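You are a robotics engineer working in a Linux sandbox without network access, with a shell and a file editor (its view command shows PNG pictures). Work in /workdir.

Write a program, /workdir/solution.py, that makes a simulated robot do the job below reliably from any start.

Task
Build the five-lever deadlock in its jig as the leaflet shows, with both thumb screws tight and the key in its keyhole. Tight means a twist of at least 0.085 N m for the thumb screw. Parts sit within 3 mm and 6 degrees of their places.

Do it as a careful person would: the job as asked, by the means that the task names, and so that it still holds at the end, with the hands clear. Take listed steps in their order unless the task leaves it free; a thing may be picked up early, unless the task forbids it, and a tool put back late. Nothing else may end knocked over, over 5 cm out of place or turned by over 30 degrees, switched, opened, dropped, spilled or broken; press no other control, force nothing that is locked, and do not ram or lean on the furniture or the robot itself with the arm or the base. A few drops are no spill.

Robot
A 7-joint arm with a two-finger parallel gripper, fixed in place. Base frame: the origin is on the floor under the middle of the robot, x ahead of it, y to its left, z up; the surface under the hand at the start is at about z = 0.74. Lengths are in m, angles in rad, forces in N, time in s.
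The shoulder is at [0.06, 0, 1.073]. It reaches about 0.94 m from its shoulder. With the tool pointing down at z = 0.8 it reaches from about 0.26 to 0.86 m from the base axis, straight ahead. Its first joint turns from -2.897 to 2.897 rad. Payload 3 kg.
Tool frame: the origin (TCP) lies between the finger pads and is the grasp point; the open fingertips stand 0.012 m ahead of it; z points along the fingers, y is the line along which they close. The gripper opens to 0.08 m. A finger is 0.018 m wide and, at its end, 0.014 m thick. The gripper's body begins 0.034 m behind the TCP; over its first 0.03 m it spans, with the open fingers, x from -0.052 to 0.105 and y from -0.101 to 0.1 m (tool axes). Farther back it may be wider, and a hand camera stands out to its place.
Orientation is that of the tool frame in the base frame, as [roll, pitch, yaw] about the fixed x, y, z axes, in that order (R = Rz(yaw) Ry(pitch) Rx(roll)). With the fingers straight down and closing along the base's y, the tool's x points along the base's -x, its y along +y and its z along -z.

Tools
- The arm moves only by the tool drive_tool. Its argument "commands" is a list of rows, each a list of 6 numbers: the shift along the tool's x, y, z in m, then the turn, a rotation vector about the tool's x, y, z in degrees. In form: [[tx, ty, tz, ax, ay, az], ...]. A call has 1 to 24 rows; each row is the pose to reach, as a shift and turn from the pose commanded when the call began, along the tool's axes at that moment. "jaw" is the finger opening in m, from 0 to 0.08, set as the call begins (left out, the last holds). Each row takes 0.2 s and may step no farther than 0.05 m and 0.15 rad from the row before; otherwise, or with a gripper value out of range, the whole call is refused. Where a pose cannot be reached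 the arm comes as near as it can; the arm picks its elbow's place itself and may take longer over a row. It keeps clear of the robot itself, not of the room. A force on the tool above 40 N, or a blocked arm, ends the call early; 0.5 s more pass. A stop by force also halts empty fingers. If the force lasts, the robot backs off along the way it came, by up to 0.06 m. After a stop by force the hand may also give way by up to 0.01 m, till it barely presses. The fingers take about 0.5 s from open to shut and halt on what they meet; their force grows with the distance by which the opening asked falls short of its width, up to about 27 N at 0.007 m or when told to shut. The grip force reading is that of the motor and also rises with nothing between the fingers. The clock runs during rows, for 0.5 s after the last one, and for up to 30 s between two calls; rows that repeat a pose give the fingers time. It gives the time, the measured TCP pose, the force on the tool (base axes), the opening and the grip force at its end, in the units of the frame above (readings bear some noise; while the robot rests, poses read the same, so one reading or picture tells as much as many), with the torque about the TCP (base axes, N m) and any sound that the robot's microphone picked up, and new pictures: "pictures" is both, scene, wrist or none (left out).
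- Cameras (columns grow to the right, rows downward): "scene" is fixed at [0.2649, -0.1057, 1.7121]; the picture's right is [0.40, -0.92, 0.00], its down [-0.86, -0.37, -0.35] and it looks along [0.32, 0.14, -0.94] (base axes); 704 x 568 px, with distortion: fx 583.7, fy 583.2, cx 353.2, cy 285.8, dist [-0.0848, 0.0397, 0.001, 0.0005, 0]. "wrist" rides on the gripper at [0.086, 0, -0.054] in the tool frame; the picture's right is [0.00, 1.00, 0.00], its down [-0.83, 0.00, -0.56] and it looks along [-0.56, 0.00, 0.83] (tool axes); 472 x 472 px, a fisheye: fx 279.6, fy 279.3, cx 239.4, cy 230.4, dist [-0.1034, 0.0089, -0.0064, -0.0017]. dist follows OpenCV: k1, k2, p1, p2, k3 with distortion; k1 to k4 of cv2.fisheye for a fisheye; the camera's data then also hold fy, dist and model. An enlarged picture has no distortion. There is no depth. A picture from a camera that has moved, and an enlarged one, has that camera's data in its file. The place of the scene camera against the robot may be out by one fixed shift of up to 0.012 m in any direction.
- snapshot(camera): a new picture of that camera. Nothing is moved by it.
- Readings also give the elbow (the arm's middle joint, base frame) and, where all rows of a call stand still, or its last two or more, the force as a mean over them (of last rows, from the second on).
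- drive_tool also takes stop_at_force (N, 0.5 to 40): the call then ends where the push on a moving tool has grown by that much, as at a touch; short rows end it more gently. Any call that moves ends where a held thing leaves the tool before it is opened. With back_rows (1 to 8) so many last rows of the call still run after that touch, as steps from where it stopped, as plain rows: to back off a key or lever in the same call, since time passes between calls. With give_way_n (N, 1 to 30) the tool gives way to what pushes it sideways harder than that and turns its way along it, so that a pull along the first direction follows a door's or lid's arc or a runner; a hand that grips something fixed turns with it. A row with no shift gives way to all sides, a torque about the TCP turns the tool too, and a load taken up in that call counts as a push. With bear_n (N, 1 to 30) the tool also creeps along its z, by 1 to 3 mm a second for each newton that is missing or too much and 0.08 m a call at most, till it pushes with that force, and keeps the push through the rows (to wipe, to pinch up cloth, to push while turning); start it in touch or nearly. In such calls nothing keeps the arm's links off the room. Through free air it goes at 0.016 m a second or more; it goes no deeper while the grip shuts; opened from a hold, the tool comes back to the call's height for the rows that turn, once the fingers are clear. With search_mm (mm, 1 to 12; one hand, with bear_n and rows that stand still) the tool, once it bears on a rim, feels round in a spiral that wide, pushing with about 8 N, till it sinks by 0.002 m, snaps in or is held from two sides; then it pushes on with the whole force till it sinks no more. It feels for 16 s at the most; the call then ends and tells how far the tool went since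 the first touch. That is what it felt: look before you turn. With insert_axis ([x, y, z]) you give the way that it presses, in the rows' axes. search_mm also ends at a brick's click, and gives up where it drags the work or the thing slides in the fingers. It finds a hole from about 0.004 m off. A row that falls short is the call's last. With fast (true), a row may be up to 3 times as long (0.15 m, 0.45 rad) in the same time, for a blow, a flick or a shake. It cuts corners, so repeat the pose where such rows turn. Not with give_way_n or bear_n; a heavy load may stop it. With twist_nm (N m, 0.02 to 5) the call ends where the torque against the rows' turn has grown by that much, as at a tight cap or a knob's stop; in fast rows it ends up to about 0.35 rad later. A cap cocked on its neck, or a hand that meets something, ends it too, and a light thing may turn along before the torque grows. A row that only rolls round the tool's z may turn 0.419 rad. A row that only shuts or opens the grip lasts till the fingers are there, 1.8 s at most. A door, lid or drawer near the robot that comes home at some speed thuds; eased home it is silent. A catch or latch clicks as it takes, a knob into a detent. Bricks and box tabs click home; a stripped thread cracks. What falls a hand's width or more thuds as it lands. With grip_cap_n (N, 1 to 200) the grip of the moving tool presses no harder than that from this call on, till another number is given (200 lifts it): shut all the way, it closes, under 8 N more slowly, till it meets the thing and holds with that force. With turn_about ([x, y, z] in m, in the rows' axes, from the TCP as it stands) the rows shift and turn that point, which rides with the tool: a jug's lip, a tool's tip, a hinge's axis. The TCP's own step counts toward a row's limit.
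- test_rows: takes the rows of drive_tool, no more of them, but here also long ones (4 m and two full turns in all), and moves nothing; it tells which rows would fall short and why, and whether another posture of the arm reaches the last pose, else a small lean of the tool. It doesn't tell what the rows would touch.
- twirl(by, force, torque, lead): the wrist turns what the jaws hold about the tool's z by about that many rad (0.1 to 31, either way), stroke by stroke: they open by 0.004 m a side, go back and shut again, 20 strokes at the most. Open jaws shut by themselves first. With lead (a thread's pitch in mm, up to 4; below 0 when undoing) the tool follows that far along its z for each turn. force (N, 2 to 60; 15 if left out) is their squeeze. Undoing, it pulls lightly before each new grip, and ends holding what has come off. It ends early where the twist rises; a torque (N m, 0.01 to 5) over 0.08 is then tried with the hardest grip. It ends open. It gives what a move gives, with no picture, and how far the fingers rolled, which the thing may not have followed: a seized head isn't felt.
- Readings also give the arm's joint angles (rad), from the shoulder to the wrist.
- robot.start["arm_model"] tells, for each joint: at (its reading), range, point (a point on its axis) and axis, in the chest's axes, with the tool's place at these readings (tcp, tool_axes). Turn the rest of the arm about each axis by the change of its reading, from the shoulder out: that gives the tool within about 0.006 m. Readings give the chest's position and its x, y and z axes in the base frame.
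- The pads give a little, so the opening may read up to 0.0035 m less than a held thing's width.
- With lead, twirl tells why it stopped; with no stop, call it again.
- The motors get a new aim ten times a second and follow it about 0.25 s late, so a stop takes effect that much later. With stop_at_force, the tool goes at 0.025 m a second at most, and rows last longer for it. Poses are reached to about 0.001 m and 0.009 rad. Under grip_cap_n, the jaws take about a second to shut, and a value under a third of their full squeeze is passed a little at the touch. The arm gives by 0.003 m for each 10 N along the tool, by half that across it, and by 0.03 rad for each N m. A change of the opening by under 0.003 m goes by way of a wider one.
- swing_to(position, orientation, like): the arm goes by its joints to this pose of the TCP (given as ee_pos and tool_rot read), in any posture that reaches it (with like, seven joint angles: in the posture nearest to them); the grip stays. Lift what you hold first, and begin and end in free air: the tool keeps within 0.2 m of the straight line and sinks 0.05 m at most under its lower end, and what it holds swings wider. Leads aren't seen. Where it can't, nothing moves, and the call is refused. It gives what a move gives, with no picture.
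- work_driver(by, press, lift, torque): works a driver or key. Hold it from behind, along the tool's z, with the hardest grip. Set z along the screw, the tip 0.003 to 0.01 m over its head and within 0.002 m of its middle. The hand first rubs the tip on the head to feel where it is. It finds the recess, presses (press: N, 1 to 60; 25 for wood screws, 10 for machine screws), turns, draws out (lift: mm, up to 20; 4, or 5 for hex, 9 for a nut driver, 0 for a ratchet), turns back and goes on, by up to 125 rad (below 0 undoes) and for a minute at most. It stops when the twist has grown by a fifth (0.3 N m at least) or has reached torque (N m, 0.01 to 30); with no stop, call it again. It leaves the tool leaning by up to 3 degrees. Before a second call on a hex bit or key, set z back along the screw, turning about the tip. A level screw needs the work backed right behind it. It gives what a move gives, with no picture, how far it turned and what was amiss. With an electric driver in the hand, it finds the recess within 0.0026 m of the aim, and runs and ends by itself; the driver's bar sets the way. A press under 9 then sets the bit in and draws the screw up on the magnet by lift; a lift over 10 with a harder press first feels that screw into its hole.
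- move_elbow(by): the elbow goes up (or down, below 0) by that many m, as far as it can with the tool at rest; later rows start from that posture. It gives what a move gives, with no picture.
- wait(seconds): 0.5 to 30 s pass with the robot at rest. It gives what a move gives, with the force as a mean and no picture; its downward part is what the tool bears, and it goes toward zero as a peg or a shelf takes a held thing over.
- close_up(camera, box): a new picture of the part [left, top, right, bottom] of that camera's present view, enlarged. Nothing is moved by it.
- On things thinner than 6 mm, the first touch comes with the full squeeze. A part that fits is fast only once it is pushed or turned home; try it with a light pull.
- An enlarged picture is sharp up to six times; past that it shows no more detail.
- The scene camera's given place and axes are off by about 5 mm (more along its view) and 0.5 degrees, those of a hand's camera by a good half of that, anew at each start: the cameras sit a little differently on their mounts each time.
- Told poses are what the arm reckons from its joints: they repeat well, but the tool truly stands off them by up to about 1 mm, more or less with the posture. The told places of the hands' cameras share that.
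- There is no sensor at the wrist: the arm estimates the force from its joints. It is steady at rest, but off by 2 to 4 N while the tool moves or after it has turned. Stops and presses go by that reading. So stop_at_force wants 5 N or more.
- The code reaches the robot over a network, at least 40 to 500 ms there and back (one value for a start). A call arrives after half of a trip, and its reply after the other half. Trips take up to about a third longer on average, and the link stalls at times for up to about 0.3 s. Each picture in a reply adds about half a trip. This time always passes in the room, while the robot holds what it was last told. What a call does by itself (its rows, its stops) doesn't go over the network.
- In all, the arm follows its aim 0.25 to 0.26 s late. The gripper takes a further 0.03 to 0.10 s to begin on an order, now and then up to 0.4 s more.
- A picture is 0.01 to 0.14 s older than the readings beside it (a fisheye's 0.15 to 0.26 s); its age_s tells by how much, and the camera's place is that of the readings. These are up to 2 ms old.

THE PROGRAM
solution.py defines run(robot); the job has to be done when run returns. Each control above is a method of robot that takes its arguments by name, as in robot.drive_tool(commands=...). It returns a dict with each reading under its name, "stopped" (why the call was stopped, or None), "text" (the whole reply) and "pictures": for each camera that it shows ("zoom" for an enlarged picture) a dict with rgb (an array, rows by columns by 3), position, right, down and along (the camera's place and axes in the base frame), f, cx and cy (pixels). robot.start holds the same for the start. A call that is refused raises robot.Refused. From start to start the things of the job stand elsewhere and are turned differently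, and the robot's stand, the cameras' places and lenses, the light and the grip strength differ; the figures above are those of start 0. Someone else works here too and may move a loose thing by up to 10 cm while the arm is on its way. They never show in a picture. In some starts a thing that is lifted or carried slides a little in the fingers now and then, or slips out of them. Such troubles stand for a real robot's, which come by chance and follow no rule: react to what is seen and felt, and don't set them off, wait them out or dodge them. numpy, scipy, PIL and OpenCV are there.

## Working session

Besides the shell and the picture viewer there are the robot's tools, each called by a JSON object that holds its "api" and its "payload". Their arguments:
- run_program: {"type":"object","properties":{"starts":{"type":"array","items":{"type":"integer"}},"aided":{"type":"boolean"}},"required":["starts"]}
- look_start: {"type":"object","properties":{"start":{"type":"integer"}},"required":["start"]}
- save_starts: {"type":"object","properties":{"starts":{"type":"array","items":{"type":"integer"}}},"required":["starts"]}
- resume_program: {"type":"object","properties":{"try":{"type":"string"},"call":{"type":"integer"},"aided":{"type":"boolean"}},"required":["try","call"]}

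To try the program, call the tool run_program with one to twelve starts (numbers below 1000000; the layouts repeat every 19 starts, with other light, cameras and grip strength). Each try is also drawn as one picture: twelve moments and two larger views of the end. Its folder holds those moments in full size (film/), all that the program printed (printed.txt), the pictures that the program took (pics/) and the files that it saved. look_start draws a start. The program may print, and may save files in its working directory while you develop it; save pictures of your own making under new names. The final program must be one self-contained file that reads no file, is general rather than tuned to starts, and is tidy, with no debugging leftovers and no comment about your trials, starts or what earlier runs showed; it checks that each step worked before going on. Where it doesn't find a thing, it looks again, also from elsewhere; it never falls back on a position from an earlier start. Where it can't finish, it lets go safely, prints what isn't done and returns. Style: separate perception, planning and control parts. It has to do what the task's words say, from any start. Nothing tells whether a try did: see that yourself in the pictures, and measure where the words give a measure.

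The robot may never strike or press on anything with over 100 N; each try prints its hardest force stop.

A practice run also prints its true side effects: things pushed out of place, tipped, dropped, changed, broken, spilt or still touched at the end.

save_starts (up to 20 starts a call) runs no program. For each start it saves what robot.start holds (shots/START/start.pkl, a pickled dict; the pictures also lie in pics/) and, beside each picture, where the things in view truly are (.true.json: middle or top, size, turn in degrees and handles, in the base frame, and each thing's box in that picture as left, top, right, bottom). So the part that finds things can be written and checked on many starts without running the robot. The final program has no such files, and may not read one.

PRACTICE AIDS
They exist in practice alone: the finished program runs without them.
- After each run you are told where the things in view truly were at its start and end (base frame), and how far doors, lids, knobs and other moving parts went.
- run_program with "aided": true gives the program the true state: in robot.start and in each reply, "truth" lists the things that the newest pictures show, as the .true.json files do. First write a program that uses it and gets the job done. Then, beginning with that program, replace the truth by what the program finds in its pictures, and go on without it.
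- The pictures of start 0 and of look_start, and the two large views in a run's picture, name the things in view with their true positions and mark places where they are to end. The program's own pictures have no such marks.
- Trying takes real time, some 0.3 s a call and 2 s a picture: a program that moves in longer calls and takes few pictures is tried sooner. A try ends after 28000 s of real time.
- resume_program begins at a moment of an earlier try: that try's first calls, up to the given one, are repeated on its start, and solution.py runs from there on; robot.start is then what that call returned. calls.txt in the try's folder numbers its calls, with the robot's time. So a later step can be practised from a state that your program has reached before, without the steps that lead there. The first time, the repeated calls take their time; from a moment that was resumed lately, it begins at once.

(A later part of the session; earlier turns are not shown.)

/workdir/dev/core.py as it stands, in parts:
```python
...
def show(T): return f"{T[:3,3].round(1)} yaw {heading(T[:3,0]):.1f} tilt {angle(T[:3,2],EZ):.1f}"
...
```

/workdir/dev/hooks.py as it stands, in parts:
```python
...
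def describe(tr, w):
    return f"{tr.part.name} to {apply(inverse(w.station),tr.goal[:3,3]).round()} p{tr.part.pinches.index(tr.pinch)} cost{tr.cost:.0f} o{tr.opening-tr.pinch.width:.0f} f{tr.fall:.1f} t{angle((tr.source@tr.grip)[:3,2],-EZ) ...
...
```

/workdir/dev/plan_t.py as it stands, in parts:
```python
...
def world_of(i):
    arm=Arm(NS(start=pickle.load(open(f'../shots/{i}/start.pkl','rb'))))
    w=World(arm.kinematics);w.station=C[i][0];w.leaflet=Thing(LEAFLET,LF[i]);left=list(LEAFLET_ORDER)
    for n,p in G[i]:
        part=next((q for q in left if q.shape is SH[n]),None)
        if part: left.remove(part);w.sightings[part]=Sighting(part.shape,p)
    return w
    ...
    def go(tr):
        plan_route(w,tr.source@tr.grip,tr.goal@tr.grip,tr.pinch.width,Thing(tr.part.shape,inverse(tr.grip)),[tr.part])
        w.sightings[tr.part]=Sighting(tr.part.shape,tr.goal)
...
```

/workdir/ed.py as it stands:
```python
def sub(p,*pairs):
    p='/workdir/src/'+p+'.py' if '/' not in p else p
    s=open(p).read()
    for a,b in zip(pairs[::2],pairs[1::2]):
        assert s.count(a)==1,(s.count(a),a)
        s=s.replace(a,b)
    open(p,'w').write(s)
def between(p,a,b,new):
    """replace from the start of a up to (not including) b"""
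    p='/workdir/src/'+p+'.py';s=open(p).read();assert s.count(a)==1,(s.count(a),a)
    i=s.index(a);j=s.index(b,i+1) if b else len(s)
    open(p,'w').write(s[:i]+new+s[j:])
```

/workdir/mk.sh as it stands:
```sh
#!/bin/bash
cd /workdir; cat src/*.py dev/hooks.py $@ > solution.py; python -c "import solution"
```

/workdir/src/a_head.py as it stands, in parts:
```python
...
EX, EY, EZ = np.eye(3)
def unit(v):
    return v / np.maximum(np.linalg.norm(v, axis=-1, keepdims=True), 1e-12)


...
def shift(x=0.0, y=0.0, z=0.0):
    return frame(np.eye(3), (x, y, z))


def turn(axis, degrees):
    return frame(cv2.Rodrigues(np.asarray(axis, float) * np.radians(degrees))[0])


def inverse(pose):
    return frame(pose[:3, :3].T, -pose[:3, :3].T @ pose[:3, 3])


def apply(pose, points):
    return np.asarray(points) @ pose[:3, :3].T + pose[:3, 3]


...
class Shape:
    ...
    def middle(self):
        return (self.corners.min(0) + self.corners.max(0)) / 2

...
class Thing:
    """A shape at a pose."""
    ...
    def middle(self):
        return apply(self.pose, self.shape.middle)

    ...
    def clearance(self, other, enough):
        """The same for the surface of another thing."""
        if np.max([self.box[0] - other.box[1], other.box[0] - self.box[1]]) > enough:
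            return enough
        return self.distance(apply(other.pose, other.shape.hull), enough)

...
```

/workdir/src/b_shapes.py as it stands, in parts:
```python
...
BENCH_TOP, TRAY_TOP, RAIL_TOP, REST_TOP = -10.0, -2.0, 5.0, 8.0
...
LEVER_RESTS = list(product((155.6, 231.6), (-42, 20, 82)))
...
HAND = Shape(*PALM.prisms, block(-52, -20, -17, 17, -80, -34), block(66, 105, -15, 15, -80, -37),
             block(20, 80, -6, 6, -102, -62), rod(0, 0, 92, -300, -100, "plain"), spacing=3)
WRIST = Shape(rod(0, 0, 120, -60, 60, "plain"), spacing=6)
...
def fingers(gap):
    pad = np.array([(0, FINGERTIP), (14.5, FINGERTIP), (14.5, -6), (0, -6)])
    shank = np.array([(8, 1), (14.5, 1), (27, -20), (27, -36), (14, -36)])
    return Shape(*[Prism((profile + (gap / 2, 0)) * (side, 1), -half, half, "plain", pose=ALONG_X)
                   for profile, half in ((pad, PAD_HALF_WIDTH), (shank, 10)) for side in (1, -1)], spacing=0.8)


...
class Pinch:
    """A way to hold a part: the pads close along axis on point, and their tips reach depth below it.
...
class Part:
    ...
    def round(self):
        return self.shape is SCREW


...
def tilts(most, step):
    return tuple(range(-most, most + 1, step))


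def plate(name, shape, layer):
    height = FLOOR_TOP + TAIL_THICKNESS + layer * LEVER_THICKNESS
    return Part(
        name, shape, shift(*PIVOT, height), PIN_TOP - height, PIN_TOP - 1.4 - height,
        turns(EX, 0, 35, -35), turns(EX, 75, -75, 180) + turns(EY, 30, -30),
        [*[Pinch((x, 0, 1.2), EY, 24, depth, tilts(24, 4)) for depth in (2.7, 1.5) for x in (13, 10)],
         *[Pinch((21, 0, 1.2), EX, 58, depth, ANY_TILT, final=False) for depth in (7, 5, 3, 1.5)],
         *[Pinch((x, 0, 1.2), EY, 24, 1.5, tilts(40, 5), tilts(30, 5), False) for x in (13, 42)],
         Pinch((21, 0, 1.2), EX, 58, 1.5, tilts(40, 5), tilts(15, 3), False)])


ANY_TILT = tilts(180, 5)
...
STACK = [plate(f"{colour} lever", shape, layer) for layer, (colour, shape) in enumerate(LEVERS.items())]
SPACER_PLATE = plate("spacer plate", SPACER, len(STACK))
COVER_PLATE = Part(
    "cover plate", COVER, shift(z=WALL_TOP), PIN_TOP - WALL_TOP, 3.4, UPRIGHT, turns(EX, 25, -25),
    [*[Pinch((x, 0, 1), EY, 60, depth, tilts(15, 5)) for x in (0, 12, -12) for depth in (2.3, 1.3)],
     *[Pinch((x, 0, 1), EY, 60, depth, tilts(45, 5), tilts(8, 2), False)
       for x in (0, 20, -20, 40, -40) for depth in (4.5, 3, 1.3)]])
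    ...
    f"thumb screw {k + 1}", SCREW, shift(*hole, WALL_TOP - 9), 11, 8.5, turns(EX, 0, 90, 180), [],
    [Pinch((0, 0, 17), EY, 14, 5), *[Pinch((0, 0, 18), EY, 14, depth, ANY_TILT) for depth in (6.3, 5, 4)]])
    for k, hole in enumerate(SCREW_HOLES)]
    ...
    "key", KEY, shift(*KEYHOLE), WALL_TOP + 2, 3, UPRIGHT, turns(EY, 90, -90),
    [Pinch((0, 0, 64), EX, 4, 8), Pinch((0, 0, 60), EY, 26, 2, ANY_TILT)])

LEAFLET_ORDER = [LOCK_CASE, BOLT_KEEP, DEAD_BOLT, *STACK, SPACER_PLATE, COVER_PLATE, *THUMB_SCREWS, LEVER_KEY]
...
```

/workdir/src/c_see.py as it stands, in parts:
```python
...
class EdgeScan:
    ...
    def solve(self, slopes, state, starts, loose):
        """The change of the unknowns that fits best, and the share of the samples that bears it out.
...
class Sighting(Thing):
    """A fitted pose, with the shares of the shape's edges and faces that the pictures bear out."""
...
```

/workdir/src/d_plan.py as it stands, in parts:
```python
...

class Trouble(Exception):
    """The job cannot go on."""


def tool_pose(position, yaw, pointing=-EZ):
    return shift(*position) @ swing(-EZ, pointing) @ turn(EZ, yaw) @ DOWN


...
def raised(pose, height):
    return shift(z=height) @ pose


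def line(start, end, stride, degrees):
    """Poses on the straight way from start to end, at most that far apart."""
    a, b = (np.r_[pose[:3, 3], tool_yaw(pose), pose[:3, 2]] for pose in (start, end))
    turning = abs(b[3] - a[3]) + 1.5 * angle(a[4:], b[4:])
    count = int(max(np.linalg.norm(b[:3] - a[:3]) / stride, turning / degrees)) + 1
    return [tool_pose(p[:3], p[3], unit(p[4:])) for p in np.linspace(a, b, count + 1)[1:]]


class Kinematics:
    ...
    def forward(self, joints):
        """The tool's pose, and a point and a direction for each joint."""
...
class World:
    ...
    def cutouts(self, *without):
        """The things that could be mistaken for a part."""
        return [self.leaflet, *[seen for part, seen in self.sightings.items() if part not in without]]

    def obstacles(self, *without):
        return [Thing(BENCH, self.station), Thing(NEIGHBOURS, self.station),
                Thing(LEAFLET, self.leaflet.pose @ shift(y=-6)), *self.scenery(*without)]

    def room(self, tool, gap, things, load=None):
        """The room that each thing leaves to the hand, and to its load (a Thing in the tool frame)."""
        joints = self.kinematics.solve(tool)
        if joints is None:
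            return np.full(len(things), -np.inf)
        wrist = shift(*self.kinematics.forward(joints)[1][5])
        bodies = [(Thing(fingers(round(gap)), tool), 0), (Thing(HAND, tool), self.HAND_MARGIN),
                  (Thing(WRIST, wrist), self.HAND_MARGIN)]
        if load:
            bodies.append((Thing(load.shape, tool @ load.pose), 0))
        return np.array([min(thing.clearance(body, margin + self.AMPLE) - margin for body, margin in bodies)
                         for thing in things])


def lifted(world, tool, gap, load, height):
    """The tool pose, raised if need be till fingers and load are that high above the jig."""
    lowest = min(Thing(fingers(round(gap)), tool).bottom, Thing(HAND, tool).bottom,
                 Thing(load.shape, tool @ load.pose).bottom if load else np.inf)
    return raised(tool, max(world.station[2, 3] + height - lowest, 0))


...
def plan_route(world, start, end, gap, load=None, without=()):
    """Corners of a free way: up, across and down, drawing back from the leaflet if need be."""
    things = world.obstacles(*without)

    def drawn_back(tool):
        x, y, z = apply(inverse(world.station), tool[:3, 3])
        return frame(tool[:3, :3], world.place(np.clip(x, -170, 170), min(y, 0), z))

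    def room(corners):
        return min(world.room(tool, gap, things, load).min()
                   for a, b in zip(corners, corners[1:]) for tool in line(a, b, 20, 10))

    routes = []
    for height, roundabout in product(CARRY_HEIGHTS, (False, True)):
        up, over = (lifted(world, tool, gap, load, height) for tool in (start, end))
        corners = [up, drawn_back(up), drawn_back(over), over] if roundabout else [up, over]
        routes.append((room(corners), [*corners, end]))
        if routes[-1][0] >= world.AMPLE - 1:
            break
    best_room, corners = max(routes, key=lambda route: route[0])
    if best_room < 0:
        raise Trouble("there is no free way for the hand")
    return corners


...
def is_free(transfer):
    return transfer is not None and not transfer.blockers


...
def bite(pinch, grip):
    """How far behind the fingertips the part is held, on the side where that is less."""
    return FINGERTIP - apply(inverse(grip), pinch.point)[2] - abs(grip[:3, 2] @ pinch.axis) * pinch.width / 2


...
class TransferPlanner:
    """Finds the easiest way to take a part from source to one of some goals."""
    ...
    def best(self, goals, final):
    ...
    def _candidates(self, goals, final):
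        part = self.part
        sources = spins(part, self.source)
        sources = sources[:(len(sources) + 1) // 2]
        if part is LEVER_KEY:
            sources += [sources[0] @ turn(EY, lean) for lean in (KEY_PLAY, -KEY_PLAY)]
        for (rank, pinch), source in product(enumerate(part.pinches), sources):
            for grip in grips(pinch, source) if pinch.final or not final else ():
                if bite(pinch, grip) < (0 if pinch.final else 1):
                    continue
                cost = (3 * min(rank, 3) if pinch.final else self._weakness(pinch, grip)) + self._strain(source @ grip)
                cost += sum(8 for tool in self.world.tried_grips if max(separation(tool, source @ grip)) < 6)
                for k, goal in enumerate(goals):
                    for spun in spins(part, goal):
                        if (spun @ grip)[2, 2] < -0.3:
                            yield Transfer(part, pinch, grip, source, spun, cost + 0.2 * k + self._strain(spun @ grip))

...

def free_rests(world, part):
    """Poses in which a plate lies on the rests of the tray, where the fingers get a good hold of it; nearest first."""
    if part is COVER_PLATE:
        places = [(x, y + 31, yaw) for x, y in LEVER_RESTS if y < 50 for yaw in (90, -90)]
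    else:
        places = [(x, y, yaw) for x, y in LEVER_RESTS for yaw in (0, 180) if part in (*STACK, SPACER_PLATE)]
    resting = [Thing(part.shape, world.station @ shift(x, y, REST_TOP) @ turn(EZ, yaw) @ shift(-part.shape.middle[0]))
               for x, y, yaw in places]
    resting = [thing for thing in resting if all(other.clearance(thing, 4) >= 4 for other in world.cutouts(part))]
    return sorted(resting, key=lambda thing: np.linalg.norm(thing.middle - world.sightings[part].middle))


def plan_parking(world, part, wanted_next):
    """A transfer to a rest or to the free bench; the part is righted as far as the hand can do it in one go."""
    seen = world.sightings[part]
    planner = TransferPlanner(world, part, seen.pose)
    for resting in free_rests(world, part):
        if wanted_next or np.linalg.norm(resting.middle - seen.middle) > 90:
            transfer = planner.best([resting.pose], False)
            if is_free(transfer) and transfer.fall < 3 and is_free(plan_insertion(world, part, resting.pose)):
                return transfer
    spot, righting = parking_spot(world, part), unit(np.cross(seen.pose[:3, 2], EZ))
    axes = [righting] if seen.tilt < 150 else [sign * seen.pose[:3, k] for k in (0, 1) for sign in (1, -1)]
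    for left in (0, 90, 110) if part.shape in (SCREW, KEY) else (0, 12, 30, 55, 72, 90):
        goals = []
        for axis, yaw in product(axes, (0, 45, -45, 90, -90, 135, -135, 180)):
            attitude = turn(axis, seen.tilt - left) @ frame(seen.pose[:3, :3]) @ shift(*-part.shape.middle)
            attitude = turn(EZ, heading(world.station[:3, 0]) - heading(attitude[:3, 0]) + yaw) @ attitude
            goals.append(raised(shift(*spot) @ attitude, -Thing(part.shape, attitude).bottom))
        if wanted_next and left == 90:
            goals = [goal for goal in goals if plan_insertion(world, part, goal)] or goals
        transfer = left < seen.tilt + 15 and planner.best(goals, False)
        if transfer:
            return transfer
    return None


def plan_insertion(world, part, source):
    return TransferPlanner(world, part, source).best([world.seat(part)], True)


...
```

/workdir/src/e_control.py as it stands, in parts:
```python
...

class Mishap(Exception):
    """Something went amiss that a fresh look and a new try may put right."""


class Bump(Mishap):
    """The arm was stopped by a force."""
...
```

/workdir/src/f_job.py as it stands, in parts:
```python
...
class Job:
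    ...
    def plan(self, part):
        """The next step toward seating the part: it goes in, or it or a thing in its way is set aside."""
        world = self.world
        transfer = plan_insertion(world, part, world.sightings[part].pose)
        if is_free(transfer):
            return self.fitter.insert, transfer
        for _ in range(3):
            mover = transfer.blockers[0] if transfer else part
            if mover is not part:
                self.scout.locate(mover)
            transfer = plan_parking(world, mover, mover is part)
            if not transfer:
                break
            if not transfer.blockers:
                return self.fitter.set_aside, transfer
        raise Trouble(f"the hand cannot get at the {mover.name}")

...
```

```bash
cd /workdir && python - <<'X'
from ed import *
sub('b_shapes', '[Pinch((0, 0, 64), EX, 4, 8), ', '[Pinch((0, 0, 64), EX, 4, 8, tilts(20, 5)), ',
'for depth in (6.3, 5, 4)]])', 'for depth in (6.3, 5, 4)],\n     Pinch((0, 0, 14), EY, 14, 5, ANY_TILT, final=False)])',
'''         *[Pinch((x, 0, 1.2), EY, 24, 1.5, tilts(40, 5), tilts(30, 5), False) for x in (13, 42)],
''', '''         *[Pinch((21, y / 2, 1.2), unit((58, y, 0)), 59.2, depth, tilts(40, 5), final=False)
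           for depth in (4, 1.5) for y in (-12, 12)],
         *[Pinch((x, 0, 1.2), EY, 24, 1.5, tilts(40, 5), tilts(30, 5), False) for x in (13, 42)],
''')
X
./mk.sh; cd dev; cat > t.py <<'X'
from plan_t import *
w=world_of(7)
for part in LEAFLET_ORDER:
    for k in range(5):
        tr=plan_insertion(w,part,w.sightings[part].pose);ins=is_free(tr)
        if not ins:
            for _ in range(3):
                q=tr.blockers[0] if tr else part
                tr=plan_parking(w,q,q is part)
                if is_free(tr): break
        print(describe(tr,w))
        load=Thing(tr.part.shape,inverse(tr.grip))
        try: plan_route(w,tr.source@tr.grip,tr.goal@tr.grip,tr.pinch.width,load,[tr.part])
        except Trouble:
            a,b=(lifted(w,t@tr.grip,tr.pinch.width,load,40) for t in (tr.source,tr.goal))
            for t in line(a,b,20,10): print(show(t),w.kinematics.solve(t),w.room(t,tr.pinch.width,w.obstacles(tr.part),load).min())
            sys.exit()
        w.sightings[tr.part]=Sighting(tr.part.shape,tr.goal)
        if ins: w.built.append(part);break
X
python t.py > p0.txt & python plan_t.py 14 16 8; wait; cat p0.txt
```

```text
14 | PARK deat p0 c1 o14 f0.0 t6/5 | 14s
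16 | PARK thu2 p0 c0 o14 f0.0 t1/0 | PARK thu1 p4 c17 o14 f5.0 t25/45 | PARK thu1 p1 c8 o14 f0.7 t0/0 | thu1 p1 c20 o14 f8.4 t25/65 | 146s
8 | PARK thu1 p1 c9 o14 f0.7 t10/10 | PARK deat p8 c16 o14 f0.0 t23/20 | PARK spae p10 c21 o14 f0.0 t1/0 | PARK cove p15 c26 o9 f0.0 t30/30 | thu1 p3 c23 o14 f8.1 t45/45 | 64s
thumb screw 1 to [  50. -100.  -10.] p0 cost0 o14 f0.0 t0/0 y12/15 
lock case to [0. 0. 0.] p0 cost3 o14 f0.0 t5/0 y-21/-90 
bolt keep to [67. -0. -0.] p0 cost2 o14 f0.0 t0/0 y-7/90 
dead bolt to [16.  6.  2.] p0 cost8 o14 f10.8 t4/10 y47/90 
red lever to [-26.   6.   6.] p0 cost11 o14 f18.2 t24/24 y90/90 
white lever to [-26.   6.   8.] p0 cost8 o14 f15.8 t1/0 y90/90 
blue lever to [-26.   6.  10.] p0 cost13 o5 f13.4 t24/24 y90/90 
black lever to [-26.   6.  13.] p0 cost7 o14 f11.2 t1/0 y90/90 
green lever to [177.  20.   8.] p5 cost15 o9 f0.0 t27/5 y188/0 
[ 616.9 -164.3  807.9] yaw -0.5 tilt 154.2 None -inf
[ 617.1 -164.7  807.6] yaw -9.5 tilt 155.1 None -inf
[ 617.3 -165.2  807.4] yaw -18.3 tilt 156.1 None -inf
[ 617.4 -165.7  807.2] yaw -26.9 tilt 157.0 None -inf
[ 617.6 -166.1  806.9] yaw -35.3 tilt 158.0 None -inf
[ 617.8 -166.6  806.7] yaw -43.4 tilt 158.9 None -inf
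[ 618.  -167.   806.5] yaw -51.4 tilt 159.9 [-0.2   0.52  0.    2.23  0.85  0.08 -3.31] 6.0
[ 618.1 -167.5  806.3] yaw -59.3 tilt 160.8 [-0.21  0.52  0.    2.23  0.75  0.09 -3.08] 6.0
[ 618.3 -167.9  806. ] yaw -67.1 tilt 161.8 [-0.22  0.51  0.    2.24  0.66  0.1  -2.86] 6.0
[ 618.5 -168.4  805.8] yaw -74.9 tilt 162.7 [-0.23  0.51  0.    2.24  0.57  0.11 -2.64] 6.0
[ 618.7 -168.8  805.6] yaw -82.6 tilt 163.7 [-0.24  0.51  0.    2.24  0.49  0.13 -2.43] 6.0
[ 618.8 -169.3  805.3] yaw -90.5 tilt 164.6 [-0.25  0.51  0.    2.23  0.42  0.15 -2.23] 6.0
[ 619.  -169.8  805.1] yaw -98.4 tilt 165.6 [-0.26  0.51  0.    2.23  0.36  0.17 -2.03] 6.0
[ 619.2 -170.2  804.9] yaw -106.3 tilt 166.5 [-0.27  0.51  0.    2.22  0.3   0.19 -1.84] 6.0
[ 619.4 -170.7  804.7] yaw -114.4 tilt 167.5 [-0.28  0.51  0.    2.21  0.26  0.21 -1.66] 6.0
[ 619.5 -171.1  804.4] yaw -122.5 tilt 168.4 [-0.28  0.51  0.    2.2   0.22  0.23 -1.49] 6.0
[ 619.7 -171.6  804.2] yaw -130.7 tilt 169.4 [-0.29  0.52  0.    2.2   0.19  0.25 -1.32] 6.0
[ 619.9 -172.   804. ] yaw -139.0 tilt 170.3 [-0.29  0.52  0.    2.19  0.16  0.28 -1.15] 6.0
[ 620.1 -172.5  803.8] yaw -147.2 tilt 171.3 [-0.29  0.52  0.    2.18  0.13  0.3  -0.99] 6.0
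[ 620.2 -172.9  803.5] yaw -155.5 tilt 172.2 [-0.3   0.52  0.    2.16  0.11  0.33 -0.82] 6.0
[ 620.4 -173.4  803.3] yaw -163.8 tilt 173.1 [-0.3   0.52  0.    2.15  0.09  0.35 -0.67] 6.0
[ 620.6 -173.9  803.1] yaw -172.0 tilt 174.1 [-0.3   0.53  0.    2.14  0.08  0.37 -0.51] 6.0
[ 620.7 -174.3  802.8] yaw 179.8 tilt 175.0 [-0.3   0.53  0.    2.13  0.06  0.4  -0.35] 6.0
```

```bash
cd /workdir && python - <<'X'
from ed import *
between('d_plan', 'def free_rests(world, part):', '    spot, righting = parking_spot', '''def free_rests(world, part):
    """For each free rest on the tray, nearest first: the two poses in which a plate can lie on it."""
    if part is COVER_PLATE:
        rests = [shift(x, y + 31) @ turn(EZ, 90) for x, y in LEVER_RESTS if y < 50]
    else:
        rests = [shift(x, y) for x, y in LEVER_RESTS if part in (*STACK, SPACER_PLATE)]
    rests = [raised(world.station @ rest, REST_TOP) for rest in rests]
    for rest in sorted(rests, key=lambda rest: np.linalg.norm(rest[:3, 3] - world.sightings[part].middle)):
        poses = [rest @ turn(EZ, yaw) @ shift(-part.shape.middle[0]) for yaw in (0, 180)]
        if all(other.clearance(Thing(part.shape, pose), 4) >= 4 for other in world.cutouts(part) for pose in poses):
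            yield poses


def plan_parking(world, part, wanted_next):
    """A transfer to a rest or to the free bench; the part is righted as far as the hand can do it in one go."""
    seen = world.sightings[part]
    planner = TransferPlanner(world, part, seen.pose)
    for goals in free_rests(world, part):
        if wanted_next or np.linalg.norm(apply(goals[0], part.shape.middle) - seen.middle) > 90:
            transfer = planner.best(goals, False)
            if is_free(transfer) and transfer.fall < 3 and is_free(plan_insertion(world, part, transfer.goal)):
                return transfer
''')
sub('d_plan', '(spun @ grip)[2, 2] < -0.3', '(spun @ grip)[2, 2] < -0.55',
'''class Trouble(Exception):
    """The job cannot go on."""
''', '''class Trouble(Exception):
    """The job cannot go on."""


class Mishap(Exception):
    """Something went amiss that a fresh look and a new try may put right."""
''',
'''        joints = self.kinematics.solve(tool)
        if joints is None:
            return np.full(len(things), -np.inf)
        wrist = shift(*self.kinematics.forward(joints)[1][5])
        bodies = [(Thing(fingers(round(gap)), tool), 0), (Thing(HAND, tool), self.HAND_MARGIN),
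                  (Thing(WRIST, wrist), self.HAND_MARGIN)]
        if load:
            bodies.append((Thing(load.shape, tool @ load.pose), 0))
        return np.array([min(thing.clearance(body, margin + self.AMPLE) - margin for body, margin in bodies)
                         for thing in things])
''', '''        bodies = [(Thing(fingers(round(gap)), tool), 0), (Thing(HAND, tool), self.HAND_MARGIN)]
        if load:
            bodies.append((Thing(load.shape, tool @ load.pose), 0))
        joints = self.kinematics.solve(tool)
        if joints is not None:
            bodies.append((Thing(WRIST, shift(*self.kinematics.forward(joints)[1][5])), self.HAND_MARGIN))
        elif out_of_reach < 0:
            return np.full(len(things), out_of_reach)
        most = out_of_reach if joints is None else self.AMPLE
        return np.array([min(thing.clearance(body, margin + most) - margin for body, margin in bodies)
                         for thing in things])
''',
'def room(self, tool, gap, things, load=None):', 'def room(self, tool, gap, things, load=None, out_of_reach=-np.inf):',
'world.room(tool, gap, things, load).min()', 'world.room(tool, gap, things, load, out_of_reach=0.5).min()',
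'raise Trouble("there is no free way for the hand")', 'raise Mishap("there is no free way for the hand")')
sub('e_control', '''class Mishap(Exception):
    """Something went amiss that a fresh look and a new try may put right."""


''', '')
sub('f_job', 'raise Trouble(f"the hand cannot get at the {mover.name}")', 'raise Mishap(f"the hand cannot get at the {mover.name}")')
X
cat > dev/noscrew.py <<'X'

Job.advance_screw = lambda self, screw: True
Job.TRIES = 6
X
./mk.sh dev/noscrew.py; cd dev; (python plan_t.py 7 9 11 > p0.txt 2>&1 &  python plan_t.py 13 15 17 > p1.txt 2>&1; wait); cat p0.txt p1.txt
```

```text
7 | PARK thu1 p0 c0 o14 f0.0 t0/0 | PARK grer p5 c12 o9 f0.0 t27/5 | PARK spae p10 c21 o14 f0.0 t1/0 | 45s
9 | PARK thu2 p0 c0 o14 f0.0 t0/0 | PARK grer p9 c9 o14 f0.0 t3/25 | 34s
11 | PARK cove p9 c13 o14 f0.0 t15/15 | 18s
13 | PARK thu2 p0 c0 o14 f0.0 t1/0 | PARK grer p5 c9 o14 f0.0 t23/15 | 34s
15 | PARK thu2 p0 c0 o14 f0.0 t1/0 | 30s
17 | PARK thu1 p0 c0 o14 f0.0 t0/0 | PARK deat p4 c9 o14 f0.0 t22/20 | 33s
```

```bash
cd /workdir && python - <<'X'
from ed import *
sub('d_plan', 'if bite(pinch, grip) < (0 if pinch.final else 1):', 'if bite(pinch, grip) < 1:')
sub('b_shapes', 'tilts(15, 5)) for x in (0, 12, -12) for depth in (2.3, 1.3)],', 'tilts(15, 5)) for depth in (2.6, 3.2, 1.3) for x in (0, 12, -12)],')
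sub('d_plan', '(3 * min(rank, 3) if pinch.final', '(3 * rank if pinch.final')
X
./mk.sh dev/noscrew.py
```

```text
(no output)
```

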